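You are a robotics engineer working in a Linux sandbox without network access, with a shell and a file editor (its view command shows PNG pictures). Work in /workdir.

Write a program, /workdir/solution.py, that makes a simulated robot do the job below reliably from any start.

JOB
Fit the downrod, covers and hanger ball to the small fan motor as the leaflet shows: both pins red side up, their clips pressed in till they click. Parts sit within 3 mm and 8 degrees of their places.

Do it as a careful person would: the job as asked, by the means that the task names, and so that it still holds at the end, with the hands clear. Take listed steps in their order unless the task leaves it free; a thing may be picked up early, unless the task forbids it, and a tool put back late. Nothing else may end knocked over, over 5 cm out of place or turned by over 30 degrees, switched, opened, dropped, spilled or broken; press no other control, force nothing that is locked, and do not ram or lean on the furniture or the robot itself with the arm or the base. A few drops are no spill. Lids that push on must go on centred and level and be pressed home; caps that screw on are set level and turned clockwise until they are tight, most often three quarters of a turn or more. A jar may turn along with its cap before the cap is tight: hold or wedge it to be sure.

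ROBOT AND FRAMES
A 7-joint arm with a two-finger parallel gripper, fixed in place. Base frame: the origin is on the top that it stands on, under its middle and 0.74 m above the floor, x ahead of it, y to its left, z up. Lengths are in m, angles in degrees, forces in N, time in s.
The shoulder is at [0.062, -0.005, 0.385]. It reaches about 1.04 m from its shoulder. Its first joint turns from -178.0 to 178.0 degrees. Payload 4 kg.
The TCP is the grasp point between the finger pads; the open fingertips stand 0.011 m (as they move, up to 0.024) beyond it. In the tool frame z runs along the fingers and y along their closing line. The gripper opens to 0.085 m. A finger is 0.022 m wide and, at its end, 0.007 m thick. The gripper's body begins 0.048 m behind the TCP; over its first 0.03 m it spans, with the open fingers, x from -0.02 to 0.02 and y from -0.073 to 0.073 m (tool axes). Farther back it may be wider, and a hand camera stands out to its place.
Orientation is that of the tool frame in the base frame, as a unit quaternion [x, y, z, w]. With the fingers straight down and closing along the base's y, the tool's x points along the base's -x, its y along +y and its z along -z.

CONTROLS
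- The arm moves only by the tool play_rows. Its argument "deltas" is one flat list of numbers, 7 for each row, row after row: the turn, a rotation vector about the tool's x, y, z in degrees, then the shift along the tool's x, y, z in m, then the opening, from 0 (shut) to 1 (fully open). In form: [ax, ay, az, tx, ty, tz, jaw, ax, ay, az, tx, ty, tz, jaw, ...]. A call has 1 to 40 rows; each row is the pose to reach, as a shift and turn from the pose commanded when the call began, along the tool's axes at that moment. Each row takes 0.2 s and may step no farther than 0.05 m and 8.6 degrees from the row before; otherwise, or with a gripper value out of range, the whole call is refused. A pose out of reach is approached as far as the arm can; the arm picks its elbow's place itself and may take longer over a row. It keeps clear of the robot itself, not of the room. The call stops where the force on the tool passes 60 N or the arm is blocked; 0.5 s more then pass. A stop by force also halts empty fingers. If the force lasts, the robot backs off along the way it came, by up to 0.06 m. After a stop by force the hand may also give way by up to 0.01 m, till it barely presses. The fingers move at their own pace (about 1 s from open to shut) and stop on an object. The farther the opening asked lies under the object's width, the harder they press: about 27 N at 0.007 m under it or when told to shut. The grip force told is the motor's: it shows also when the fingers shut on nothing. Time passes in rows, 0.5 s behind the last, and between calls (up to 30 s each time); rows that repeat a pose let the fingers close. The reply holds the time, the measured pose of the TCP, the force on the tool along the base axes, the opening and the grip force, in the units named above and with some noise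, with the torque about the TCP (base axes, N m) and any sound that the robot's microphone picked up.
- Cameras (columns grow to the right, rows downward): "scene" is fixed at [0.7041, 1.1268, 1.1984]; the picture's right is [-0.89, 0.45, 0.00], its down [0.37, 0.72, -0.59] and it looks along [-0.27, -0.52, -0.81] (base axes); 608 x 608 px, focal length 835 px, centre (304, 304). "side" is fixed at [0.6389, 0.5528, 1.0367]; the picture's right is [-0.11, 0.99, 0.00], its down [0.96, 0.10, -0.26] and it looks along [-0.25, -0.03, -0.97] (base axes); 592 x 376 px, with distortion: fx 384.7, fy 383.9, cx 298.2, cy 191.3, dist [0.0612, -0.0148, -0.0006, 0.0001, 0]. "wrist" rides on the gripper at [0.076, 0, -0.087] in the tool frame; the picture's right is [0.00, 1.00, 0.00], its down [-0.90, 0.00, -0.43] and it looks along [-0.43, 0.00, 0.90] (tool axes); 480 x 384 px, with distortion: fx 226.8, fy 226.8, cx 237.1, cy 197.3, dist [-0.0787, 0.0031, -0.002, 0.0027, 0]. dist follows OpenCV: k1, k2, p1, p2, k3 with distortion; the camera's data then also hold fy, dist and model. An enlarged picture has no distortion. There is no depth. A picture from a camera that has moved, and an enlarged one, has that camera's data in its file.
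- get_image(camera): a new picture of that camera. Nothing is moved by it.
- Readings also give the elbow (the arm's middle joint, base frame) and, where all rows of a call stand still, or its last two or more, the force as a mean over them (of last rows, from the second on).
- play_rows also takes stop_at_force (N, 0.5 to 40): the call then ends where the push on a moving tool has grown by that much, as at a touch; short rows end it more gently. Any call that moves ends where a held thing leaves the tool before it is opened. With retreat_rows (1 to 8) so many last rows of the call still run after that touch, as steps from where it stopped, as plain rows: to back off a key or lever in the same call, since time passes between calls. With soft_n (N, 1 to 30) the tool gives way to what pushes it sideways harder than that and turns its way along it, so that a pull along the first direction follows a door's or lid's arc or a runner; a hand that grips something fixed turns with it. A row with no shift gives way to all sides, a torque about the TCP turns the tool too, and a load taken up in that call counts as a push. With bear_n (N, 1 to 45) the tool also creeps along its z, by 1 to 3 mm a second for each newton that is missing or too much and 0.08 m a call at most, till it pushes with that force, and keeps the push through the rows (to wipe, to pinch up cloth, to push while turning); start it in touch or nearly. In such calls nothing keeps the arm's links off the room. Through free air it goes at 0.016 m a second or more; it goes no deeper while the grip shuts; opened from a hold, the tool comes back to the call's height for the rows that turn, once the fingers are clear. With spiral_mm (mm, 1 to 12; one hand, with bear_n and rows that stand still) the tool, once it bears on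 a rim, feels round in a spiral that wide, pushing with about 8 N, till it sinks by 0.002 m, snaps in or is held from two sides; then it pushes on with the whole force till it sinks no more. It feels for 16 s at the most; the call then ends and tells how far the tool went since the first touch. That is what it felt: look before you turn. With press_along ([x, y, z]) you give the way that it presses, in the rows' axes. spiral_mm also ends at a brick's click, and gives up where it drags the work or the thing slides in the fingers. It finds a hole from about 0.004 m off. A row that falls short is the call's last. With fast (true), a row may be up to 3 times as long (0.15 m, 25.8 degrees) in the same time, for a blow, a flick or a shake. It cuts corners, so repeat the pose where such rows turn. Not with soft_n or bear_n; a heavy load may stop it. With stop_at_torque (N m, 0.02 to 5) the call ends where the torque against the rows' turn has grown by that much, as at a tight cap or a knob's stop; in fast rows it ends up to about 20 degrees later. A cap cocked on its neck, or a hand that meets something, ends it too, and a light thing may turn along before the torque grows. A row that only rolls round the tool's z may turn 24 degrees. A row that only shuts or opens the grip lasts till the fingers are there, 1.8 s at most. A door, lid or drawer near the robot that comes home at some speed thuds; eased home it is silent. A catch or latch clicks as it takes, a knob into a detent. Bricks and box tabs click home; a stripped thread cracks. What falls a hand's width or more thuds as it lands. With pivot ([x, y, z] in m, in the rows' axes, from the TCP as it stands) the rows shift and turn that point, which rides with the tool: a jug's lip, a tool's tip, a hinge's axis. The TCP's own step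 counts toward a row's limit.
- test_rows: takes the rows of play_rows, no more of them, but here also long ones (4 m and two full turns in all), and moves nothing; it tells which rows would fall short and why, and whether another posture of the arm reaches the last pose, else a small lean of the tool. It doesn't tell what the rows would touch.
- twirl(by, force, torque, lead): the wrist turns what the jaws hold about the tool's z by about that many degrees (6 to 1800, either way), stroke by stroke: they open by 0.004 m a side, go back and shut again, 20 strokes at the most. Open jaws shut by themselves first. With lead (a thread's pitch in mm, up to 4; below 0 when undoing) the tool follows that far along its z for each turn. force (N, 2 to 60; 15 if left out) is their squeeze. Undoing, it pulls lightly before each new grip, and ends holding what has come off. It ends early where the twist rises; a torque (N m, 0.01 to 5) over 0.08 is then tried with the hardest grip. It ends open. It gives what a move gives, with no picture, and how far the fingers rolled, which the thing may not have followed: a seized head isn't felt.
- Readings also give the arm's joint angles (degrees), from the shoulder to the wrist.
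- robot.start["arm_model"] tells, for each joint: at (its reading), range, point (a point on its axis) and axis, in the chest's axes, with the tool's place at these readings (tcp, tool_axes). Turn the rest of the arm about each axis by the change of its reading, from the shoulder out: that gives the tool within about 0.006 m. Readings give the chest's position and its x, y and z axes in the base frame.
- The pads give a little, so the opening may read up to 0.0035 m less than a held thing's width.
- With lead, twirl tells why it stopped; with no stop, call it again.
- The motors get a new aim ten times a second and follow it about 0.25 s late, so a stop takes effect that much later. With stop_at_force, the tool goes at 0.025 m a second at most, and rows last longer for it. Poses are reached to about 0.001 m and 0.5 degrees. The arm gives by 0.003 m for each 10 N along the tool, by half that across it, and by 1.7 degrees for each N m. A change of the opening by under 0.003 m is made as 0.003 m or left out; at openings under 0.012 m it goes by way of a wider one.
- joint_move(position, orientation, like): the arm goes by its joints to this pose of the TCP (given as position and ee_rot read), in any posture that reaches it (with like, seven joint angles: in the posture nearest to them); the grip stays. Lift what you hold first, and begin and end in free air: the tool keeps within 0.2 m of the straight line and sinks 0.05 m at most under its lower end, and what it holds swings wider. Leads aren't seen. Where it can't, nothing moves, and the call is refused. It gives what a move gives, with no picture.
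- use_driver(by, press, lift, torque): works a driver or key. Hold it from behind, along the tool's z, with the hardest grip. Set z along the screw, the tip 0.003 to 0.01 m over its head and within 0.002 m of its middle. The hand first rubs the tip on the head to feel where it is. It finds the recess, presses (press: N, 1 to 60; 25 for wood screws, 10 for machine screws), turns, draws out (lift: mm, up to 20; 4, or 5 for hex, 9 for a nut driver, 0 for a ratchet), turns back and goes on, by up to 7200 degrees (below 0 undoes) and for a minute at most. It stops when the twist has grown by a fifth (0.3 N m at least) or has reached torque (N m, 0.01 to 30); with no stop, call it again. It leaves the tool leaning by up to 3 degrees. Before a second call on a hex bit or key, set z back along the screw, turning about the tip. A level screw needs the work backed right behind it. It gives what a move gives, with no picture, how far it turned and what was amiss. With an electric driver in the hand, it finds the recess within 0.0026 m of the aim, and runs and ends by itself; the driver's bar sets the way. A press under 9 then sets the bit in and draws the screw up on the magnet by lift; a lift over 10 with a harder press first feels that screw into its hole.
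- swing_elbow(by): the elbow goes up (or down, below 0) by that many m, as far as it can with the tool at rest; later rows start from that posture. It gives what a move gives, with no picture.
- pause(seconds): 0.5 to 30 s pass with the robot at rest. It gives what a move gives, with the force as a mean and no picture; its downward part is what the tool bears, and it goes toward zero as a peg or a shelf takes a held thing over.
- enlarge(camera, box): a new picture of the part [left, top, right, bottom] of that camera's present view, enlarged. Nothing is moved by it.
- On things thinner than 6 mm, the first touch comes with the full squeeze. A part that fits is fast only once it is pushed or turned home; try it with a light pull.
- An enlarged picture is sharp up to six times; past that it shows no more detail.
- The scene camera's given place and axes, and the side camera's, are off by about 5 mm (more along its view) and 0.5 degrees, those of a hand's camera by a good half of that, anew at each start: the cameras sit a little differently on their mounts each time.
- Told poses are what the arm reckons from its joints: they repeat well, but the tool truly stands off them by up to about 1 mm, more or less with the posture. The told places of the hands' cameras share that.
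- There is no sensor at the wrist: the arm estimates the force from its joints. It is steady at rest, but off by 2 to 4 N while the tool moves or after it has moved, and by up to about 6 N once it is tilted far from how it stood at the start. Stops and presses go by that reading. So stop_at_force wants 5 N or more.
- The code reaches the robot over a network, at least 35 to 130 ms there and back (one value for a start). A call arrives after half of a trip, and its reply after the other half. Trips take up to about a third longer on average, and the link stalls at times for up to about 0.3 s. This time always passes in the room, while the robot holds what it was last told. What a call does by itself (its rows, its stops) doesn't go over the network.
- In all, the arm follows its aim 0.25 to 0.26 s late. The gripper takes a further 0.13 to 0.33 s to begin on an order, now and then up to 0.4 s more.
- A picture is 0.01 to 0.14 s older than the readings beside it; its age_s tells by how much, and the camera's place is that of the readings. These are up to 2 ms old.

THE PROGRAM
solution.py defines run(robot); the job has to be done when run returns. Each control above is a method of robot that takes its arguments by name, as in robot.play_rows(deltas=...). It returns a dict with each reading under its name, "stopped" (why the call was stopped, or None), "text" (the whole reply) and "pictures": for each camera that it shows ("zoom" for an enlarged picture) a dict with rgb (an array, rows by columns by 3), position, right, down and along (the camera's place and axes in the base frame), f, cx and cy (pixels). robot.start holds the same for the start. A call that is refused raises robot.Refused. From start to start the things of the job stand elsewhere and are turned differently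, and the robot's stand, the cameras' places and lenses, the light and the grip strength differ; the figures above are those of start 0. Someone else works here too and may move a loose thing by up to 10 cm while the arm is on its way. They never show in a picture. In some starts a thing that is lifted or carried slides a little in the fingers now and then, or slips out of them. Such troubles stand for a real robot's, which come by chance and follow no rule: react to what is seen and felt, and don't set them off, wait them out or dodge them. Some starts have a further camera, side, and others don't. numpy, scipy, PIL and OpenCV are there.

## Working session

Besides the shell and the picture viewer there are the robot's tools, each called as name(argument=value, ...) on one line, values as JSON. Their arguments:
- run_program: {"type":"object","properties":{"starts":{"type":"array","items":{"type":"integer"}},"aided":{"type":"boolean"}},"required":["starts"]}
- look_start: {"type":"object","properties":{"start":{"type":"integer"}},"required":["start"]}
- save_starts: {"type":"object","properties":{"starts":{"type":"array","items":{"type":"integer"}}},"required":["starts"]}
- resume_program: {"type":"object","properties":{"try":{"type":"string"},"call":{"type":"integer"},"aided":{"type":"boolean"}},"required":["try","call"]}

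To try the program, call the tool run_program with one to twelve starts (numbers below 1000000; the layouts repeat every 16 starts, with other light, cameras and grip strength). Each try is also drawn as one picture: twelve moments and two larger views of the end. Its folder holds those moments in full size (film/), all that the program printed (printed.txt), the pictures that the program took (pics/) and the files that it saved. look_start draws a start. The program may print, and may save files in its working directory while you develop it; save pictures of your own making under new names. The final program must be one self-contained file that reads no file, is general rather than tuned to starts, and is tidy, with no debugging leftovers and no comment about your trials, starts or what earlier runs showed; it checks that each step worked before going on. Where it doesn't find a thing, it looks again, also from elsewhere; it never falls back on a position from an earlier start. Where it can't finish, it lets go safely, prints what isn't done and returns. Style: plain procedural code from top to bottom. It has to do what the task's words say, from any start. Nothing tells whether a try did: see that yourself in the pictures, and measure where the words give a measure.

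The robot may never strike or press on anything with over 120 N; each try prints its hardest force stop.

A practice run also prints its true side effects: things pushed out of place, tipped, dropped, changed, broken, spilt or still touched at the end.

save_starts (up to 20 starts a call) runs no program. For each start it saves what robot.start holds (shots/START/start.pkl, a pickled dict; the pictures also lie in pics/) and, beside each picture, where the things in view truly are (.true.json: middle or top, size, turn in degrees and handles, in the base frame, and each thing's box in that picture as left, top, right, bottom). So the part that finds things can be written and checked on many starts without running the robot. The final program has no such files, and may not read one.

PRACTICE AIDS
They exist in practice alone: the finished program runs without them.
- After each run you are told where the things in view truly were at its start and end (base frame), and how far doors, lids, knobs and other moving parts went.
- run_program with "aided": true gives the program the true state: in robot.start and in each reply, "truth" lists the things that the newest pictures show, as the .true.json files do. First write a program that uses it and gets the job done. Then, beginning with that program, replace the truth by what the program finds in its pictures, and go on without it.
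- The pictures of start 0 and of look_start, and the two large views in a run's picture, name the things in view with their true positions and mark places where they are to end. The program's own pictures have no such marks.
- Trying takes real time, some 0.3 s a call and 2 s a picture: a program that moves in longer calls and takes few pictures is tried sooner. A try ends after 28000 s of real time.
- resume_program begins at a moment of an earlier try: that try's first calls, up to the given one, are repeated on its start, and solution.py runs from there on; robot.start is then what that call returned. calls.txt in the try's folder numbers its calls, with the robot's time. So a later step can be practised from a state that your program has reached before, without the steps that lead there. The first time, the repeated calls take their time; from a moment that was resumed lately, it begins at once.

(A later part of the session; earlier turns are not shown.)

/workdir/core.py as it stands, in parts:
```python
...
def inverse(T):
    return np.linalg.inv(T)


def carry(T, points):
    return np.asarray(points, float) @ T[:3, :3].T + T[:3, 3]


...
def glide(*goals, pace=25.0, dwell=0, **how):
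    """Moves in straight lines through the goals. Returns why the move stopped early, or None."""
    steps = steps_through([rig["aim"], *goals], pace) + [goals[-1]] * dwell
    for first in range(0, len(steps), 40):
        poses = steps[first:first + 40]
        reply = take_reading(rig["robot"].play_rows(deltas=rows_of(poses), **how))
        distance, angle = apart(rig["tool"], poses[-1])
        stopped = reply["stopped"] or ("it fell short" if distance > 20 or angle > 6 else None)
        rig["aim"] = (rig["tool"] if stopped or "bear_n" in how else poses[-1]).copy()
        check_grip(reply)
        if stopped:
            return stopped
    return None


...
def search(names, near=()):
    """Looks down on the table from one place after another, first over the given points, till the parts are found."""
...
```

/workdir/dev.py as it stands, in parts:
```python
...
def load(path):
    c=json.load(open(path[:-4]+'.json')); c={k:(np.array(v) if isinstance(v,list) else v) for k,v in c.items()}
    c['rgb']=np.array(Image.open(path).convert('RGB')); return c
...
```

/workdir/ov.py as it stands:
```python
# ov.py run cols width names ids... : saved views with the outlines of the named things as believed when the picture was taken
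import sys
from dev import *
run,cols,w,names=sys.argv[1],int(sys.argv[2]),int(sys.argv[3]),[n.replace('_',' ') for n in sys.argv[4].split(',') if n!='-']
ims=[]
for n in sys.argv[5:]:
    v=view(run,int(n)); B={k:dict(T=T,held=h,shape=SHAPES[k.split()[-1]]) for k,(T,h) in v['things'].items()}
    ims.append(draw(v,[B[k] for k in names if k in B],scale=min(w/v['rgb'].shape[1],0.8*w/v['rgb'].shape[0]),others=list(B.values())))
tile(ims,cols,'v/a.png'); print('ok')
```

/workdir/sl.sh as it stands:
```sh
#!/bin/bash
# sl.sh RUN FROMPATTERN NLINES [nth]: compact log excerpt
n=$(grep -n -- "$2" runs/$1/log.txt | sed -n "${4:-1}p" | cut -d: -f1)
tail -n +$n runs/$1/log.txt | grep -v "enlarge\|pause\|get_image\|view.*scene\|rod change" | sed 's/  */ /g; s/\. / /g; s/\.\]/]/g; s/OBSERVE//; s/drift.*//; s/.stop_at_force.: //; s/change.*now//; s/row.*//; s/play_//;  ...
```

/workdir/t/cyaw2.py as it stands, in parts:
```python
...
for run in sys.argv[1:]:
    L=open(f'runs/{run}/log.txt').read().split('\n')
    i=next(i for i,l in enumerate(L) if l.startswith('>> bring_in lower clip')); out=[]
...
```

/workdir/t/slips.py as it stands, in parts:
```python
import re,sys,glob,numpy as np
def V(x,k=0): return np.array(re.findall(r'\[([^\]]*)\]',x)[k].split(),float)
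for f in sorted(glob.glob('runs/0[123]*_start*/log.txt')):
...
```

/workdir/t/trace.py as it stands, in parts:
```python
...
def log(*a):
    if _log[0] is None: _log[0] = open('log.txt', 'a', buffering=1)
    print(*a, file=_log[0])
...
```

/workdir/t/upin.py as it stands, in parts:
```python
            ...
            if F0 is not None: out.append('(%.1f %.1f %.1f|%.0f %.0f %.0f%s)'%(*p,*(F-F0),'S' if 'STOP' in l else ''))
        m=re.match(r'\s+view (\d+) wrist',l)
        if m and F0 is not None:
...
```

```bash
cd /workdir; for w in pin ball downrod; do echo $w; python3 -m t.tpin 033_start237 $w 221 227 231 235 239 243 251 263 275 287 299 305; done; cat src/b_shapes2.py
```

```text
pin
221 wrist [([0.4, -0.2, 106.7], 0.1, 1), ([57.7, 2.0, 226.7], 1.1, 1)]
227 wrist [([0.4, -0.2, 106.7], 0.1, 1), ([57.7, 2.0, 226.7], 1.1, 1)]
231 wrist [([0.4, -0.2, 106.7], 0.1, 1), ([49.2, 0.6, 226.7], 1.1, 0)]
235 wrist [([0.4, -0.2, 106.7], 0.1, 0), ([36.5, 0.6, 225.7], 2.1, 0)]
239 wrist [([0.4, -0.2, 106.7], 0.1, 1), ([29.4, 0.6, 226.7], 2.1, 0)]
243 wrist [([-0.3, 0.5, 106.7], 0.1, 0), ([28.0, 2.0, 227.7], 2.1, 1)]
251 wrist [([-0.3, 0.5, 107.7], 1.1, 1), ([27.3, 2.7, 227.7], 2.1, 1)]
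263 wrist [([-1.0, -0.2, 106.7], 1.1, 1), ([26.6, 0.6, 226.7], 2.1, 1)]
275 wrist [([-2.4, -0.2, 107.7], 1.1, 2), ([24.5, 1.3, 227.7], 2.1, 1)]
287 wrist [([-5.2, -0.2, 108.7], 1.1, 2), ([20.9, -0.8, 227.7], 2.1, 2)]
299 wrist [([-3.8, -0.2, 106.7], 0.1, 1), ([40.0, -0.1, 223.7], 2.1, 4)]
305 wrist [([-3.8, -0.2, 106.7], 0.1, 1), ([40.7, 0.6, 223.7], 2.1, 4)]
ball
221 wrist [([0.4, -0.2, 219.7], 1.1, 0)]
227 wrist [([0.4, -0.2, 219.7], 1.1, 0)]
231 wrist [([0.4, -0.2, 219.7], 1.1, 0)]
235 wrist [([-0.3, 0.5, 219.7], 0.1, 0)]
239 wrist [([-5.2, -0.2, 219.7], 0.1, 2)]
243 wrist [([-5.9, 0.5, 219.7], 1.1, 3)]
251 wrist [([-6.6, 1.2, 219.7], 1.1, 3)]
263 wrist [([-8.1, -0.2, 219.7], 2.1, 3)]
275 wrist [([-10.2, -0.9, 220.7], 3.1, 3)]
287 wrist [([-14.4, -2.3, 220.7], 2.1, 4)]
299 wrist [([-5.9, 0.5, 219.7], -9.9, 1)]
305 wrist [([-5.9, 0.5, 219.7], -9.9, 1)]
downrod
221 wrist [([0.4, -0.2, 166.7], 1.1, 0), ([36.1, 286.3, 132.7], 2.1, 0)]
227 wrist [([0.4, -0.2, 166.7], 1.1, 0), ([36.1, 286.3, 132.7], 2.1, 0)]
231 wrist [([0.4, -0.2, 166.7], 1.1, 0), ([36.1, 286.3, 132.7], 2.1, 0)]
235 wrist [([0.4, -0.2, 166.7], 1.1, 0), ([36.1, 286.3, 132.7], 2.1, 0)]
239 wrist [([-2.4, -0.2, 166.7], 1.1, 3), ([36.1, 286.3, 132.7], 2.1, 0)]
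243 wrist [([-3.1, 0.5, 166.7], 1.1, 3), ([36.1, 286.3, 132.7], 2.1, 0)]
251 wrist [([-3.8, 1.2, 166.7], 2.1, 3), ([36.1, 286.3, 132.7], 2.1, 0)]
263 wrist [([-3.8, -0.2, 166.7], 3.1, 3), ([36.1, 286.3, 132.7], 2.1, 0)]
275 wrist [([-6.7, -0.2, 167.7], 3.1, 3), ([36.1, 286.3, 132.7], 2.1, 0)]
287 wrist [([-10.2, -0.9, 168.7], 3.1, 4), ([36.1, 286.3, 132.7], 2.1, 0)]
299 wrist [([-4.5, 0.5, 166.7], 2.1, 1), ([36.1, 286.3, 132.7], 2.1, 0)]
305 wrist [([-4.5, 0.5, 166.7], 2.1, 1), ([36.1, 286.3, 132.7], 2.1, 0)]
def motor_shape():
    return turned_shape(
        [(0, 9), (90, 9), (105, 30), (105, 52), (98, 66), (80, 76), (50, 81), (28, 82), (28, 84), (16, 84),
         (16, 123), (13.7, 123), (11.2, 120), (11.2, 91), (0, 91)], rims=(8, 10, 11, 12), flanks=(9,), pitch=1.2,
        marks=[both_sides(rectangle(16.5, 26.5, -1.5, 1.5, 84.2, 0.5)), cross_hole(16, 3.35, LOWER_HOLE)])


def board_shape():
    lines = np.vstack([rectangle(-360, 360, -190, 130, z, 7) for z in (0, BOARD_TOP)])
    return block_shape([(-360, 360, -190, 130, -20, BOARD_TOP)], lines, pitch=50)


def holders_shape():
    """The rod's holder, the ball's peg, the clips' blocks and the two pin rests, in the kit frame."""
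    x, y = ROD_HOLDER
    blocks = [(x - a, x + a, y - b, y + b, BOARD_TOP, 33) for a, b in ((19, 7), (17, 12), (12, 17), (7, 19))]
    blocks += [(x - 12, x + 12, y - 12, y + 12, BOARD_TOP, 24) for x, y in CLIP_BLOCKS]
    blocks.append((267, 283, 47, 63, BOARD_TOP, 30))
    for y in (-42, -124):
        blocks += [(159, 171, y - 9, y + 9, BOARD_TOP, 25), (191, 199, y - 4, y + 4, BOARD_TOP, 17)]
    return block_shape(blocks, pitch=20)


def rod_shape():
    line = [stroke([(10.75, y, 24), (10.75, y, 128)], 2.5) for y in (-0.8, 0.8)]
    return turned_shape([(8.4, 0), (10.65, 0), (10.65, ROD_LENGTH - 0.4), (10.4, ROD_LENGTH), (8.4, ROD_LENGTH)],
                        rims=(1, 3, 4), flanks=(1,),
                        marks=[both_sides(np.vstack(line)), cross_hole(10.65, 3.35, 16), cross_hole(10.65, 3.35, 136)])


def cover_shape():
    return turned_shape([(41, 0), (43.2, 0), (41.2, 8), (40.2, 18), (39.2, 35), (37.2, 52), (32.7, 62), (18, 62), (18, 79.5),
                         (13.55, 88), (11.6, 88), (11.6, 62), (14, 58), (30, 58), (35, 35)],
                        rims=(1, 6, 9, 10), flanks=(1, 2, 3, 4, 5, 7, 8))


def ring_shape():
    return turned_shape([(20.5, 0), (29, 0), (29, 10), (20.5, 10), (18.7, 8), (18.7, 2)],
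                        rims=(0, 1, 2, 3, 4, 5), flanks=(1,), pitch=1.0)


def canopy_shape():
    return turned_shape([(19, 0), (27.05, 0), (27.05, 13), (39.5, 20), (51, 30), (56.4, 41), (60.15, 52), (58.7, 52), (53, 41),
                         (47, 31.5), (37, 22.5), (26, 15), (24, 3), (19, 2)], rims=(1, 6, 13), flanks=(1, 2, 3, 4, 5))


def ball_shape():
    return turned_shape([(11.2, 0), (16.7, 0), (21, 8), (23.1, 18.8), (16, 18.8), (16, 50.2), (15, 51.2), (6.9, 51.2),
                         (6.9, 48), (11.2, 48)], rims=(3, 6, 7), flanks=(1, 2, 4), pitch=1.2,
                        marks=[both_sides(rectangle(8.1, 14.3, -1.6, 1.6, 51.4, 0.5)), cross_hole(16, 3.3, BALL_HOLE)])


def pin_shape():
    """Origin where the shank leaves the head; the shank runs along -x and the red face looks along z."""
    shank = turned_shape([(0, -PIN_LENGTH), (1.3, -PIN_LENGTH), (3, -39.4), (3, 0), (0, 0)], rims=(1,), flanks=(1, 2), pitch=0.8)
    axis, a = turn(Y, 90), np.linspace(0, 2 * np.pi, 25)
    hole = stroke(np.c_[1.62 * np.cos(a) - PIN_HOLE, 1.62 * np.sin(a), np.sqrt(9 - (1.62 * np.sin(a)) ** 2)], 9)
    head = block_shape([(0, 11, -6, 6, -7, 7)], pitch=6)
    corners = np.array([(x, y, z) for x in (0.27, 10.7) for y in (-5.75, 5.75) for z in (-6.75, 6.75)])
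    edges = [stroke([corners[i], corners[i + k]], 0.8)[1:-1] for k in (1, 2, 4) for i in range(8) if not i & k]
    lines = [moved(axis, shank["lines"][::3]), hole, moved(turn(X, 180), hole), *edges,
             rectangle(0.78, 10.2, -5.25, 5.25, 7.1, 0.6)]
    return dict(lines=np.vstack(lines), flanks=shank["flanks"], axis=axis, bound=(np.array([-16.0, 0, 0]), 29.0),
                solid=lambda points: head["solid"](points) | shank["solid"](points @ axis[:3, :3]),
                distance=lambda points: np.minimum(head["distance"](points), shank["distance"](points @ axis[:3, :3])),
                skin=np.vstack([head["skin"], carry(axis, shank["skin"][::3])]))


def clip_shape():
    """Origin at the tip of the straight leg; the loop stands along z and bulges along y."""
    course = [(0, 0), (0, 24.3), (-1.2, 27.5), (-3, 30.2), (-3.4, 33.8), (-2.8, 37.5), (0, 39.8), (3.6, 40.6), (6.9, 39.5),
              (9.4, 37), (9.8, 34), (8.8, 29.3), (6.9, 24), (1.8, 14.4), (2.2, 12.8), (4.5, 10), (4.2, 6.5), (7.2, 0)]
    wire = stroke([(0, y, z) for y, z in course], 0.6)
    return dict(block_shape([(-0.7, 0.7, -4, 10.5, 0, 41.3)], wire), wire=True, solid=lambda points: points[..., 0] > np.inf)


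SHAPES = dict(motor=motor_shape(), board=board_shape(), holders=holders_shape(), rod=rod_shape(), cover=cover_shape(),
              ring=ring_shape(), canopy=canopy_shape(), ball=ball_shape(), pin=pin_shape(), clip=clip_shape())
STAND = block_shape([(-85, 140, -140, 240, 0, 115), (-90, -5, 135, 220, 100, 1200)], pitch=500)   # the robot's plate and pole

# Colours, points that have them, and the way that these must face to be seen, if any.
PAINT = dict(
    rod=[("white", circle(5, z, 4)[:, :3], None) for z in (50, 120)], cover=[("white", circle(26, 45, 10)[:, :3], None)],
    ring=[("brass", circle(24, 6, 10)[:, :3], None)], canopy=[("white", circle(44, 26, 10)[:, :3], None)],
    ball=[("black", circle(14, 25, 10)[:, :3], None), ("red", np.array([(x, 0, 51.4) for x in (-12, -10, 10, 12)]), Z)], clip=[],
    pin=[("grey", np.outer(range(-32, -2, 6), X), None), ("other", carry(shift(-20, 0, 0) @ turn(Y, 90), circle(11, 0, 10)[:, :3]), None)] + [
        ("grey" if roll else "red", carry(turn(X, roll), circle(2, 6.5, 4)[:, :3] + 5.5 * X), turn(X, roll)[:3, 2])
        for roll in (0, 90, 180, 270)])
```

```bash
cd /workdir; ./sl.sh 033_start237 ">> slide_home upper pin" 140 2
```

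```text
>> slide_home upper pin
 #713  {7.0} t 1023.3 [62.7 5.1 247.5] [1.4 5.4 179.2] F [4.6 -0.1 0.2] w 12.0 
 v321 BAD ['ball'] [] 0.53 [[0.54, 0.32], [0.53, 1.0]]  ball  [-7.1 2.6 193.6] [3.5 -0.4 0.4] misfit [-0.7 2.4 2.3]
 v323 ok ['upper pin', 'ball', 'rod'] [] 0.71 [[0.76, 1.0], [0.52, 0.1]]  upper pin  [52.8 5.8 226.2] [1.1 -0.4 0.4] misfit [45.7 5.7 0.6]
 ball  [-7.8 -0.4 194.2] [1.3 -1.9 1.5] misfit [0.9 10.5 2.4]
 v325LIKELIEST upper pin of 36 q 0.89 colour 0.82 [-0.5 -0 -0.4] [0.3 -0.6 -0.2] cpu 4
SLID? upper pin False
 #721  {15} t 1033.1 [65.4 4.5 246.9] [1.4 5.7 179.2] F [-1.8 0.8 0.6] w 12.0 
 #722  t 1033.9 [65.3 4.6 247.7] [1.4 5.7 179.2] F [-1.8 -0.6 -0.3] w 12.0 
 #723  {7.5} t 1035.7 [61.5 5 248.4] [1.4 5 179.1] F [3.1 -0.4 -1.9] w 12.0 
 v327 ok ['ball'] [] 0.67 [[0.72, 0.31], [0.62, 1.0]]  ball  [-10.4 -3.2 194.2] [1.2 -1.9 1.5] misfit [0.9 10.9 2.4]
 v329 ok ['upper pin', 'ball', 'rod'] [] 0.78 [[0.88, 1.0], [0.43, 0.16]]  upper pin  [46 4.3 224.8] [1.4 -0.9 0.3] misfit [42.3 7.8 1]
 ball  [-10.9 -3.5 194] [-1.1 -2 2.2] misfit [0.4 8.2 3.8]
 #729  {7.5} t 1041.7 [58.3 8.3 251.2] [1.4 4.4 179.4] F [3.2 0.9 -1.2] w 12.0 STOP 
 v331 ok ['ball'] [] 0.64 [[0.67, 0.33], [0.66, 1.0]]  ball  [-10.5 -4 194] [-1.1 -2.1 2.2] misfit [0.4 8.9 3.8]
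 v333 ok ['upper pin', 'ball', 'rod'] [] 0.81 [[0.88, 1.0], [0.71, 0.26]]  upper pin  [42.2 7.5 226.5] [0.9 -1.8 0.3] misfit [38.4 12.2 1.8]
 ball  [-10.6 -4.4 194.1] [-1.2 -2.3 2.8] misfit [0.4 6.7 4.3]
 #735  {15} t 1047.3 [59.4 7 251.1] [1.3 4.7 179.1] F [-0.8 0.6 -1.2] w 12.0 
 #736  t 1048.1 [59.4 7.1 251.1] [1.3 4.7 179.1] F [-1.1 0.5 -1.4] w 12.0 
 #737  {7.5} t 1049.6 [55.3 9.1 251.4] [1.3 4.4 179.5] F [3 2.3 -1.6] w 12.0 
 v335 ok ['ball'] [] 0.69 [[0.74, 0.26], [0.61, 1.0]]  ball  [-10.2 -4.8 194.1] [-1.2 -2.3 2.8] misfit [0.4 7.2 4.3]
 v337 ok ['upper pin', 'ball', 'rod'] [] 0.84 [[0.88, 1.0], [0.78, 0.23]]  upper pin  [38.7 8.5 227.5] [0.5 -1.7 -1.3] misfit [34.9 14.2 2.3]
 ball  [-10.7 -5 194.3] [-1.2 -2.1 3.1] misfit [0.6 3.9 4.5]
 #743  {7.5} t 1055.9 [47.4 10 251.5] [1.2 4.6 179.6] F [2.8 4.3 -0.7] w 12.5 
 v339 ok ['ball'] [] 0.68 [[0.77, 0.3], [0.56, 1.0]]  ball  [-9.4 -5.8 194.3] [-1.2 -2.1 3.1] misfit [0.6 5.5 4.5]
 v341 ok ['upper pin', 'ball', 'rod'] [] 0.87 [[0.89, 1.0], [0.8, 0.07]]  upper pin  [30.8 10.1 227.5] [-0.9 -1.8 1] misfit [25.3 17 2.9]
 ball  [-9.3 -5.8 194.3] [-1.1 -1.4 3.6] misfit [0.5 3.1 4.5]
 #749  {7.5} t 1061.9 [38.8 9.6 251.1] [1.3 4.7 179.6] F [0.7 2.8 -0.5] w 12.5 
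 v343 ok ['ball'] [] 0.72 [[0.81, 0.31], [0.61, 1.0]]  ball  [-8.8 -6 194.3] [-1.1 -1.4 3.6] misfit [0.5 3.6 4.5]
 v345 ok ['upper pin', 'ball', 'rod'] [] 0.65 [[0.68, 0.98], [0.1, 0.04]]  upper pin  [22.2 9.6 227.2] [1.1 -1.3 -0.2] misfit [16.2 17 1.3]
 ball  [-8.9 -6 194.3] [-1.1 -1.2 3.8] misfit [0.5 2.8 4.6]
 v347LIKELIEST upper pin of 36 q 0.89 colour 0.92 [-2.4 0.2 -2.4] [-1.7 -0.5 -0.3] cpu 4
SLID? upper pin True
 v349 ok ['upper pin', 'ball', 'rod'] [] 0.81 [[0.85, 1.0], [0.24, 0.05]]  upper pin  [19.7 9.7 224.8] [-1.1 -1.5 -0.2] misfit [13.6 17.3 2.8]
 ball  [-8.9 -6.1 194.3] [-1.1 -1 3.8] misfit [0.5 2.7 4.6]
 #759  {7.5} t 1074.2 [31 9.3 251.3] [1.3 4.7 179.6] F [2 3.5 0.7] w 12.5 
 v351 ok ['ball'] [] 0.70 [[0.78, 0.32], [0.61, 0.93]]  ball  [-8.8 -6.3 194.3] [-1.1 -1 3.8] misfit [0.5 2.8 4.6]
 v353 ok ['upper pin', 'ball', 'rod'] [] 0.88 [[0.87, 0.89], [0.0, 0.0]]  upper pin  [12.6 9.1 224.6] [-0.9 -1.6 -0.1] misfit [6 17.7 2.6]
 ball  [-8.5 -6.8 194.5] [-1.2 -1 3.9] misfit [0.9 3.3 4.7]
 #765  {7.5} t 1079.7 [23 9.3 250.7] [1.4 4.7 179.5] F [1.3 3.3 -0.7] w 12.5 
 v355 ok ['ball'] [] 0.74 [[0.85, 0.36], [0.6, 0.82]]  ball  [-8.3 -6.6 194.5] [-1.2 -1 3.9] misfit [0.9 3.3 4.7]
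 v357 ok ['upper pin', 'ball', 'rod'] [] 0.89 [[0.89, 1.0], [0.0, 0.0]]  upper pin  [4.6 9.5 224.5] [-0.7 -1.5 -0.4] misfit [-2.1 18 2.4]
 ball  [-8.3 -6.5 194.5] [-1.2 -0.9 3.9] misfit [0.9 3.1 4.7]
>> let_go upper pin
 #771  t 1085.3 [22.7 8.8 251.1] [1.3 4.7 179.8] F [-0.2 -0.8 1] w 24.0 
 #772  t 1087.7 [30.1 7.7 301] [1.4 5.1 179.3] F [-0.8 -3.2 -1.6] w 24.0 
 v359 BAD ['upper pin', 'ball', 'rod'] [] 0.27 [[0.28, 1.0], [0.27, 0.68]]  upper pin  [4.6 9.5 224.5] [-0.7 -1.5 -0.4] misfit [-2.1 18 2.4]
 ball  [-8.3 -6.5 194.5] [-1.2 -0.9 3.9] misfit [0.9 3.1 4.7]
 #776 joint t 1093.0 [8.9 1.4 375] [-22.4 -4.7 180] F [1.2 -3 0.6] w 24.0 [21 23 -1 83 1 69 0]
 v361 BAD ['upper pin', 'ball', 'rod'] [] 0.24 [[0.3, 1.0], [0.13, 0.78]]  upper pin  [4.6 9.5 224.5] [-0.7 -1.5 -0.4] misfit [-2.1 18 2.4]
 ball  [-8.3 -6.5 194.5] [-1.2 -0.9 3.9] misfit [0.9 3.1 4.7]
 #780 joint t 1102.5 [-2.7 30.1 374.5] [67.7 -4.9 179.9] F [-2 -2.2 1.4] w 24.0 [20 24 -3 82 -4 74 91]
 v363 BAD ['upper pin', 'ball', 'rod'] [] 0.29 [[0.35, 1.0], [0.24, 0.69]]  upper pin  [4.6 9.5 224.5] [-0.7 -1.5 -0.4] misfit [-2.1 18 2.4]
 ball  [-8.3 -6.5 194.5] [-1.2 -0.9 3.9] misfit [0.9 3.1 4.7]
 #784 joint t 1116.7 [-20 -10.7 375.1] [-112.4 -5 179.7] F [-3.1 -0.9 1.7] w 24.0 [24 24 2 82 4 74 -91]
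 v365 BAD ['upper pin', 'ball', 'rod'] [] 0.26 [[0.23, 0.58], [0.15, 0.57]]  upper pin  [4.6 9.5 224.5] [-0.7 -1.5 -0.4] misfit [-2.1 18 2.4]
 ball  [-8.3 -6.5 194.5] [-1.2 -0.9 3.9] misfit [0.9 3.1 4.7]
>> search
 #788 joint t 1125.8 [-59.4 29.6 354.3] [-22.3 -9.9 180] F [-2.2 -3.5 1.1] w 24.0 [20 12 -3 104 1 54 -1]
 v367 v368RECOGNISE upper pin False True [-91.8 61.7 16.5] [-128.9 -6.6 -90] cpu 1
 #796 joint t 1149.2 [180.7 -32 354] [-19.3 -10.1 -180] F [-3.5 -3.8 2.2] w 24.0 [25 45 -1 49 1 76 0]
 v370 #802 joint t 1171.8 [-225.5 -54.4 337.7] [-47.7 -0.2 -179.7] F [-2.6 -1.6 0.6] w 24.0 [-2 8 2 112 0 60 1]
 v371 v372LIKELIEST upper pin of 16 q 0.69 colour 0.90 [-86.5 52.1 16.5] [63.7 -6.6 -90] cpu 2
LIKELIEST upper pin of 5 q 0.66 colour 0.96 [-87.6 52.7 16.4] [60.5 -6.5 -88.9] cpu 2
RECOGNISE upper pin True True [-94.1 35 16.5] [-104.9 -6.6 90] cpu 4
PLAN upper pin cpu 0 None
PLAN upper pin cpu 14 None
PLAN upper pin cpu 0 None
PLAN upper pin cpu 14 None
>> search
 #810 joint t 1219.4 [-143 60.8 354.4] [-23.2 -9.8 179.9] F [-0.8 -3.3 1.1] w 24.0 [11 0 -11 118 0 52 0]
 v374 #816 joint t 1243.2 [180.7 -31.8 353.5] [-19.4 -10.1 -179.9] F [-2.7 -1.1 1.2] w 24.0 [25 45 -1 49 1 76 0]
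 v375 #822 joint t 1258.7 [-225.7 -54.3 338.3] [-47.8 0 -179.8] F [-0.9 -0.8 -0.5] w 24.0 [-1 8 2 112 -1 61 1]
 v376 v377LIKELIEST upper pin of 16 q 0.72 colour 0.90 [-85.4 53.7 16.6] [64 -6.5 -89.9] cpu 1
LIKELIEST upper pin of 5 q 0.70 colour 1.00 [-85 54.2 17.5] [67.9 -7.6 -90.1] cpu 1
RECOGNISE upper pin False True [-97.6 28.9 16.5] [-104.9 -6.6 180] cpu 2
 #830 joint t 1273.3 [-41.9 -99.3 353.5] [-35.5 -9.8 179.9] F [-2.3 -3.5 -1.4] w 24.0 [8 22 -2 90 1 58 -1]
 v379 v380LIKELIEST upper pin of 112 q 0.51 colour 0.63 [-18.2 -179.5 8.3] [116.7 88.1 -65] cpu 3
LIKELIEST upper pin of 5 q 0.57 colour 0.65 [-18.8 -179.3 7.1] [114.1 88 -71.8] cpu 1
RECOGNISE upper pin False True [-3.3 -179.5 20] [-161.4 90 -164.5] cpu 4
 v382LIKELIEST upper pin of 112 q 0.36 colour 0.70 [227.1 -193.9 8.5] [1.6 -9.6 -169.6] cpu 4
LIKELIEST upper pin of 5 q 0.39 colour 0.71 [227.6 -194.1 8.8] [1.5 -11.9 -167.4] cpu 1
RECOGNISE upper pin False True [234 -191.5 16.5] [3.1 -6.6 90] cpu 6
 v384
```

```bash
cd /workdir; rm -f v/a.png; python3 ov.py 033_start237 2 700 - 235 234 243 242 && echo done; cat > t/catches.py <<'EOF'
# list the slide_home sequences of pins: t.catches WORD BATCH...
import sys,glob,re
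word=sys.argv[1].replace('_',' ')
for b in sys.argv[2:]:
    for d in sorted(glob.glob(f'runs/{b}_start*')):
        try: L=open(d+'/log.txt').read().split('\n')
        except: continue
        on=False; out=[]
        for l in L:
            if l.startswith('>> slide_home '+word): on=True; out.append('|'); continue
            if on and (l.startswith('>>') or l.startswith('TROUBLE')): on=False; out.append('T' if l.startswith('TROUBLE') else '')
            if on:
                if 'OBSERVE' in l or 'misfit' in l:
                    m=re.search(word+r'\s+change.*misfit \[\s*([-\d.]+)',l) or (re.search(r'^\s*'+word+r'.*misfit \[\s*([-\d.]+)',l))
                    if m: out.append('%.0f'%float(m.group(1)))
                if 'STOP' in l: out.append('!')
        print(d[5:].replace('_start',' '),' '.join(out))
EOF
grep -n "upper pin" runs/033_start237/log.txt | sed -n 30,34p | cut -c1-250; python3 -m t.catches upper_pin 019 026 027 030 033
```

```text
ok
done
1180:OBSERVE ok ['upper pin', 'ball', 'rod'] [] 0.84 [[0.8, 0.99], [0.76, 0.15]] drift [0.4 0.2 0.2] [-0.  -0.2  0. ]
1181:      upper pin change [-0.3 -0.1 -0.3] [-0.4  0.   0.3] now [ 43.3   1.4 226.7] [ 1.8 -0.9 -0.3] misfit [36.1  0.7  1.1]
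1198:OBSERVE ok ['upper pin', 'ball', 'rod'] [] 0.85 [[0.84, 0.94], [0.9, 0.1]] drift [0.5 0.  0.4] [ 0.  -0.2  0. ]
1199:      upper pin change [-0.1 -0.1 -0.1] [-0.5 -0.2  0.2] now [ 43.1   1.6 226.6] [ 1.7 -0.9 -0.5] misfit [36.2  0.7  1.1]
1216:OBSERVE ok ['upper pin', 'ball', 'rod'] [] 0.84 [[0.84, 0.93], [0.86, 0.1]] drift [0.2 0.  0. ] [ 0.  -0.2  0. ]
019 154 | 39 31 23 14 6 1 
019 155 | 39 31 23 15 6 0 
019 157 | 38 30 22 14 6 -0 
019 158 | 38 30 21 13 4 -0 
019 160 | 38 31 23 14 6 1 
019 162 | 38 30 22 15 6 0 
019 164 | 38 32 20 13 6 -0 
019 165 
019 167 | 40 33 30 23 15 7 0 
019 169 | 38 30 22 14 6 -0 
019 172 | 38 30 22 14 6 -0 
019 175 
026 188 | 39 30 23 15 7 -0 
026 189 | 39 36 28 21 18 7 -0 
026 190 | 38 35 26 18 10 2 -0 
026 191 | 45 37 36 ! 36 ! 36 26 20 19 ! 19 20 ! 20 20 ! 19 19 19 19 17 17 16 16 T | 10 -1  | 1 
026 192 | 39 31 23 15 7 1 
026 193 | 38 36 28 20 12 4 0 
026 194 | 41 36 28 20 11 3 3 -1 
026 195 | 38 31 24 16 7 -0 
026 196 | 39 29 21 12 5 -2 
026 197 | 41 36 31 27 15 16 5 -1 
026 198 | 42 35 34 35 29 17 16 16 13 7 3 -0 
026 199 
027 200 
027 201 
027 202 | 41 38 35 30 22 14 6 1  | 0 
027 203 
027 204 
027 205 | 38 30 22 15 7 1  | -0  | 0  | 1 
027 206 | 38 32 23 15 8 -0 
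027 207 | 38 31 25 22 15 8 0  | 1 
027 208 | 38 30 22 14 6 0  | 0  | -0 
027 209 
027 210 | 38 30 22 14 6 -0  | -0  | 0 
027 211 | 38 29 22 13 5 -1  | 1  | 0  | 0  | 0 
030 175 | 39 ! 46 44 45 44 45 46 46 44 43 43 43 44 44 43 T | ! 45 43 43 43 43 43 43 43 44 43 43 44 43 43 T | 43 44 44 44 45 46 46 45 45 45 45 43 43 T | ! 46 46 44 46 46 44 45 T | 45 45 46 46 46 46 46 46 46 46 47 48 47 T | ! 44 44 43 44 44 43 43 44 43 43 44 47 44 43 T | 39 ! 35 32 24 15 7 1 3 
030 191 | 43 36 27 21 18 17 17 17 16 7 0 
030 199 | 40 38 31 21 15 15 7 -0  | -0 
030 212 | 38 30 22 14 6 0  | 2  | 2 
030 215 | 38 31 22 15 6 0  | 1  | 0 
030 218 | 38 36 25 18 10 2 1 
030 220 | 38 29 22 16 6 -0  | 1  | -0  | 1 
030 222 | 39 30 22 14 6 -0  | 1 
030 224 | 38 31 23 15 7 1  | 0 
030 225 | 38 30 21 13 5 -0  | 0 
030 226 | 38 30 22 14 5 0  | 0  | -0 
030 227 | 38 30 22 14 6 0  | -0  | -0  | 0 
033 236 | 38 30 22 16 6 0 
033 237 | 37 37 36 36 36 ! 37 36 36 36 36 36 36 36 36 T | 46 42 ! 38 35 25 16 14 6 -2 
033 238 
033 239 | 41 41 34 35 35 27 18 13 14 13 6 2 
033 240 | 38 30 23 14 7 -0 
033 241 | 39 31 23 15 6 0 
033 242 | 38 30 21 13 5 0 
033 243 | 38 30 22 14 6 0 
033 244 | 48 44 34 19 14 11 3 1 
033 245 | 38 30 23 15 7 0 
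033 246 | 37 35 35 35 ! 35 35 36 36 35 35 35 24 16 15 9 1 
033 247 | 40 41 41 42 39 43 T | 41 ! 41 33 27 24 17 9 1 
```

View /workdir/v/a.png

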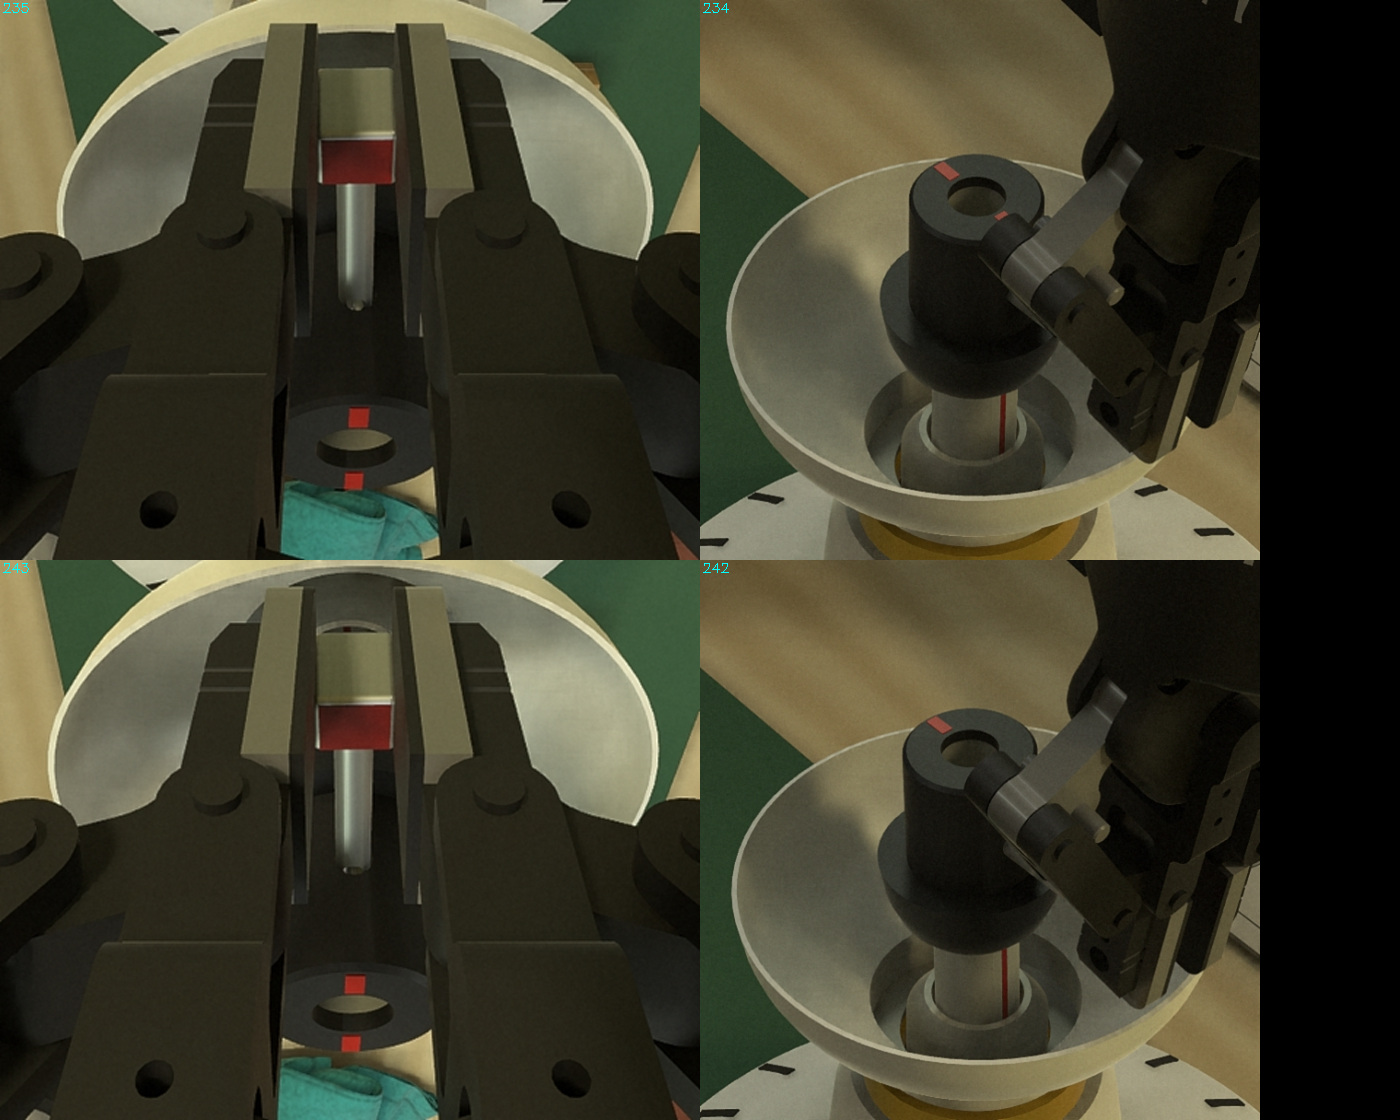

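```bash
cd /workdir; cat > t/slide.py <<'EOF'
# compact slide log: t.slide RUN WORD [nth]
import sys,re,pickle
from dev import *
run,word=sys.argv[1],sys.argv[2].replace('_',' '); nth=int(sys.argv[3]) if len(sys.argv)>3 else 1
L=open(f'runs/{run}/log.txt').read().split('\n')
i=[k for k,l in enumerate(L) if l.startswith('>> slide_home '+word)][nth-1]
def nums(s): return [float(x) for x in re.findall(r'-?\d+\.?\d*',s)]
last=None; out=''
for l in L[i-9:]:
    if (l.startswith('>>') and 'slide_home' not in l) or l.startswith('TROUBLE'): break
    if 'play_rows' in l:
        b=re.findall(r'\[([^\]]*)\]',l); out+='\n%s p%s a%s F%s %s'%(re.search(r'#\d+',l).group(0),nums(b[0]),nums(b[1])[:2],nums(b[2]),'STOP' if 'STOP' in l else '')
    m=re.search(r'view (\d+) wrist',l)
    if m: last=int(m.group(1))
    if l.strip().startswith(word+' change'):
        b=re.findall(r'\[([^\]]*)\]',l); out+=' | pin %s %s s%.1f'%(nums(b[2]),nums(b[3])[:2],nums(b[4])[0]); show=True
        d=pickle.load(open(f'runs/{run}/view{last:03d}.pkl','rb')); K=d['things']['board'][0]
        for t in d['truth'] or []:
            c=np.round(carry(inverse(K),1000*np.array(t['centre'])),1)
            if 'ball' in t['name'] and word[0]=='u': out+=' Tb%s'%c.tolist()
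            if 'pin' in t['name'] and abs(c[2]-(227 if word[0]=='u' else 107))<9: out+=' Tp%s'%c.tolist()
print(out.replace(', ',' '))
EOF
for r in 033_start246 033_start239 033_start244; do echo $r; python3 -m t.slide $r upper_pin; done
```

```text
033_start246
 | pin [64.8 2.2 227.1] [1.5 -0.0] s49.3 Tb[0.7 0.7 220.0] Tp[48.8 2.2 227.0] | pin [52.2 1.9 225.3] [1.5 0.1] s36.8 Tb[-0.0 1.4 220.0] Tp[36.8 1.5 226.0] | pin [44.2 1.8 225.1] [1.6 0.1] s34.9 Tb[-5.7 1.4 220.0] Tp[29.0 2.2 227.0] | pin [42.8 1.9 225.6] [1.7 -0.6] s34.8 Tb[-7.1 1.4 220.0] Tp[29.0 2.2 227.0] | pin [42.3 1.7 225.5] [1.8 -0.2] s34.8 Tb[-7.1 1.4 220.0] Tp[27.6 2.2 227.0] | pin [42.4 2.2 225.3] [1.4 0.4] s35.1 Tb[-6.4 2.1 220.0] Tp[28.3 2.9 227.0] | pin [41.7 1.3 225.4] [1.4 0.3] s35.1 Tb[-7.8 0.7 220.0] Tp[27.6 2.2 227.0] | pin [41.4 1.3 225.9] [1.5 -0.1] s35.5 Tb[-7.8 0.7 220.0] Tp[26.9 1.5 227.0] | pin [41.2 1.3 225.4] [0.8 0.5] s35.8 Tb[-8.5 0.0 220.0] Tp[26.9 1.5 227.0] | pin [40.0 2.7 224.5] [1.3 -0.6] s35.4 Tb[-8.5 1.4 220.0] Tp[26.9 2.9 227.0] | pin [39.8 0.8 224.5] [1.3 0.5] s35.0 Tb[-9.2 -0.7 220.0] Tp[26.2 0.8 227.0] | pin [39.3 1.8 225.1] [1.3 0.4] s35.4 Tb[-9.2 -0.7 221.0] Tp[25.5 1.5 228.0] | pin [35.3 1.3 224.0] [1.4 0.2] s23.9 Tb[-3.5 0.7 220.0] Tp[20.5 0.8 226.0] | pin [27.3 1.7 223.8] [1.3 0.2] s15.9 Tb[-3.5 0.7 220.0] Tp[12.7 1.5 226.0] | pin [21.1 0.4 224.5] [1.0 -0.9] s14.9 Tb[-7.8 0.7 220.0] Tp[7.8 0.7 227.0] | pin [16.8 0.4 224.5] [1.9 -0.5] s9.4 Tb[-7.8 0.7 220.0] Tp[3.5 0.7 227.0] | pin [8.4 -0.1 224.5] [2.0 -0.9] s1.0 Tb[-7.8 0.7 220.0] Tp[-5.0 0.7 227.0]
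033_start239
 | pin [65.9 -0.5 228.2] [1.0 0.3] s49.0 Tp[49.0 -0.9 227.9] Tb[0.0 -1.1 219.9] | pin [53.9 0.5 224.9] [1.2 -0.5] s41.4 Tp[38.0 0.0 225.9] Tb[-5.0 -1.1 219.9] | pin [51.5 0.4 228.1] [1.0 1.2] s40.7 Tp[35.0 0.0 227.9] Tb[-5.0 -1.1 219.9] | pin [47.9 0.8 225.2] [1.1 0.4] s34.3 Tp[32.0 0.0 225.9] Tb[-3.0 -0.1 219.9] | pin [43.1 0.5 225.8] [1.2 0.1] s34.9 Tp[27.0 0.0 226.9] Tb[-8.0 -0.1 219.9] | pin [42.8 0.8 226.2] [1.3 0.1] s35.1 Tp[27.0 0.0 226.9] Tb[-8.0 -0.1 219.9] | pin [39.8 0.6 225.3] [1.0 0.4] s27.1 Tp[23.0 -0.0 225.9] Tb[-4.0 -0.1 219.9] | pin [32.3 0.3 225.7] [1.0 0.4] s18.1 Tp[16.0 -0.0 225.9] Tb[-3.0 -0.1 219.9] | pin [24.5 1.1 226.3] [0.6 0.3] s12.8 Tp[8.0 -0.0 226.9] Tb[-4.0 -0.1 219.9] | pin [22.1 0.7 226.9] [0.6 -0.5] s13.5 Tp[6.0 -0.0 226.9] Tb[-6.0 -0.1 219.9] | pin [21.1 1.1 227.0] [0.7 -0.7] s12.9 Tp[5.0 -0.0 226.9] Tb[-7.0 -0.1 219.9] | pin [17.3 0.9 226.0] [-0.0 0.5] s5.8 Tp[1.0 -0.1 226.9] Tb[-5.0 -0.1 219.9] | pin [11.5 1.4 226.8] [-0.3 -0.4] s2.3 Tp[-5.0 -0.1 226.9] Tb[-6.0 -0.1 219.9]
033_start244
 | pin [65.1 1.9 227.1] [1.4 -0.2] s49.4 Tp[48.2 0.7 226.9] Tb[0.1 -0.7 219.9] | pin [56.1 2.1 229.9] [1.3 1.5] s47.9 Tp[36.9 2.1 225.9] Tb[-5.5 -2.2 219.9] | pin [53.1 2.5 231.2] [1.3 0.9] s44.1 Tp[33.4 1.4 226.9] Tb[-4.8 -0.0 219.9] | pin [44.2 2.9 230.8] [0.8 4.5] s33.5 Tp[24.9 1.4 226.9] Tb[-4.8 -0.0 219.9] | pin [33.5 2.3 226.5] [1.2 0.2] s19.3 Tp[17.1 0.7 226.9] Tb[-2.7 -0.8 219.9] | pin [27.3 1.9 229.7] [0.3 3.2] s13.6 Tp[8.6 0.7 226.9] Tb[-2.7 -0.8 219.9] | pin [25.2 1.8 226.5] [0.8 -0.4] s11.4 Tp[8.6 0.7 226.9] Tb[-2.0 -0.0 219.9] | pin [17.2 1.6 226.4] [1.1 -0.5] s3.1 Tp[0.8 -0.0 226.9] Tb[-2.0 -0.0 219.9] | pin [12.9 2.2 226.6] [1.8 0.1] s0.7 Tp[-3.4 -0.0 226.9] Tb[-3.4 -0.0 219.9]
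```

```bash
cd /workdir; sed -n 1,140p src/d_arm.py
```

```text
# ---------------------------------------------------------------- the arm's postures and clearance

def chain(joints):
    """The tool's pose, and each joint's point and axis, at these joint angles."""
    arm, T = rig["arm"], np.eye(4)
    points, axes = [], []
    for point, axis, change in zip(arm["points"], arm["axes"], joints - arm["at"]):
        points.append(carry(T, point))
        axes.append(T[:3, :3] @ axis)
        step = turn(axis, change)
        step[:3, 3] = point - step[:3, :3] @ point
        T = T @ step
    return T @ arm["tool"], np.array(points), np.array(axes)


def beyond_range(joints, margin):
    low, high = rig["arm"]["range"].T
    return joints - np.clip(joints, low + margin, high - margin)


def settle(goal, joints, limits=1.0):
    """Joint angles near the given ones that reach the goal, elbow up and off the joints' ends; None if there are none."""
    for _ in range(40):
        T, points, axes = chain(joints)
        miss = np.r_[T[:3, 3] - goal[:3, 3], 5 * turn_vector(T @ inverse(goal))]
        over = beyond_range(joints, np.array([25, 3, 25, 6, 25, 10, 25]))
        J = np.vstack([np.radians(np.cross(axes, T[:3, 3] - points)).T, 5 * axes.T,
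                       0.02 * np.eye(7)[2], 0.1 * limits * np.diag(over != 0), 0.03 * np.eye(7)])
        step = np.linalg.lstsq(J, -np.r_[miss, 0.02 * joints[2], 0.1 * limits * over, np.zeros(7)], rcond=None)[0]
        joints = joints + step * min(1.0, 20 / (np.abs(step).max() + 1e-9))
        if np.abs(step).max() < 0.3:
            break
    return joints if np.linalg.norm(miss) < 4 and not (limits and beyond_range(joints, 2.5).any()) else None


def stretch(T):
    """How far the wrist is from the shoulder with the tool at T."""
    return float(np.linalg.norm(carry(T, rig["arm"]["wrist"]) - rig["arm"]["points"][1]))


def in_reach(T, spare=6.0):
    return 0.37 * rig["arm"]["span"] < stretch(T) < rig["arm"]["span"] - spare


def postures(goal, near):
    """The postures that reach the goal, the easiest first."""
    if not in_reach(goal, 2.0):
        return []
    outward = heading(carry(goal, rig["arm"]["wrist"]) - rig["arm"]["points"][0])
    plain = settle(goal, np.array([outward, 40, 0, 80, 5, 50, wrapped(heading(goal[:3, 0]) - outward)]), limits=0)
    if plain is None:
        return []
    found = []
    for seed in (wrapped(plain), wrapped(plain * [1, 1, 1, 1, 1, -1, 1] + [0, 0, 0, 0, 180, 0, 180])):
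        others = [seed - 360 * np.sign(seed[k]) * np.eye(7)[k] for k in (4, 6) if abs(seed[k]) > 150]
        found += [q for q in (settle(goal, s) for s in [seed] + others) if q is not None and arm_clearance(q) > 0]
    return sorted(found, key=lambda q: 2 * abs(q[2]) + 0.4 * abs(q[4]) + 0.6 * np.abs(q - near).max())


def kit():
    return things["board"]["T"]


def room_clearance(points):
    """How far points of the kit frame are from the leaflet, the wiring boxes beside the board and the wall."""
    x, y, z = points.T
    leaflet = np.max([np.abs(x) - 265, z - 270, 0.87 * (140 - y) + 0.5 * z], axis=0)
    return np.min([leaflet, np.max([405 - x, 40 - y, z - 45], axis=0), 470 - y], axis=0)


def clearance(points, without=()):
    """The least distance from these points to what stands on the table."""
    if "motor" not in things:
        return float(points[:, 2].min() - 240)
    least = min(room_clearance(carry(inverse(kit()), points)).min(), STAND["distance"](points).min())
    if "table" not in without:
        least = min(least, points[:, 2].min())
    for name, thing in things.items():
        if name not in without and not thing["held"] and not thing.get("lost"):
            middle, radius = thing["shape"]["bound"]
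            near = points[np.linalg.norm(points - carry(thing["T"], middle), axis=1) < radius + max(least, 0)]
            if len(near):
                least = min(least, thing["shape"]["distance"](carry(inverse(thing["T"]), near)).min())
    return float(least)


def links(joints, count):
    """Points along the middle of the upper arm, the forearm and the wrist."""
    T, points, _ = chain(joints)
    corners = [points[1], points[3], points[5], carry(T, [0, 0, -180])]
    return np.vstack([np.linspace(a, b, count) for a, b in zip(corners, corners[1:])])


def arm_clearance(joints):
    return clearance(links(joints, 6)) - 50


def hand_points(width):
    """Points all over the hand and what it holds, in the tool frame."""
    load = [carry(t["T"], t["shape"]["skin"]) for t in things.values() if t["held"]]
    return np.vstack([hand_shape(width)["skin"]] + load)


# ---------------------------------------------------------------- moving

def take_reading(reply):
    T = shift(1000 * np.asarray(reply["position"]))
    T[:3, :3] = Rotation.from_quat(reply["ee_rot"]).as_matrix()
    rig.update(tool=T, width=1000 * reply["width"], joints=np.array(reply["joint angles"], float),
               force=np.array(reply["force"], float), still=False)
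    rig["heard"] = rig.get("heard", "") + str(reply.get("heard") or "")
    return reply


def set_up(robot):
    start, model = robot.start, robot.start["arm_model"]
    things.clear()
    rig.clear()
    take_reading(start)
    chest = shift(1000 * np.asarray(start["chest position"]))
    chest[:3, :3] = np.transpose(start["chest axes"])
    tool = shift(1000 * np.asarray(model["tcp"]))
    tool[:3, :3] = Rotation.from_matrix(np.transpose(model["tool_axes"])).as_matrix()
    tool = chest @ tool
    points = carry(chest, 1000 * np.asarray(model["point"]))
    rig["arm"] = dict(points=points, axes=unit(np.asarray(model["axis"]) @ chest[:3, :3].T), tool=tool,
                      at=np.array(model["at"]), range=np.array(model["range"], float), wrist=carry(inverse(tool), points[5]),
                      span=np.linalg.norm(points[3] - points[1]) + np.linalg.norm(points[5] - points[3]))
    rig["arm"]["range"][1, 0] = -6.0   # farther back the upper arm comes near the pole
    rig.update(robot=robot, aim=tool.copy(), opening=FULL_OPENING, drift=np.eye(4), still=True, barred=[],
               cameras=start["pictures"], mount=inverse(tool) @ camera_pose(start["pictures"]["wrist"]),
               lens=dict(wrist=estimate(np.eye(4), [3, 3, 4, 0.3, 0.3, 0.3]),
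                         scene=estimate(np.eye(4), [5, 5, 10, 0.5, 0.5, 0.5])))


def held():
    return next((name for name, thing in things.items() if thing["held"]), None)


def check_grip(reply):
```

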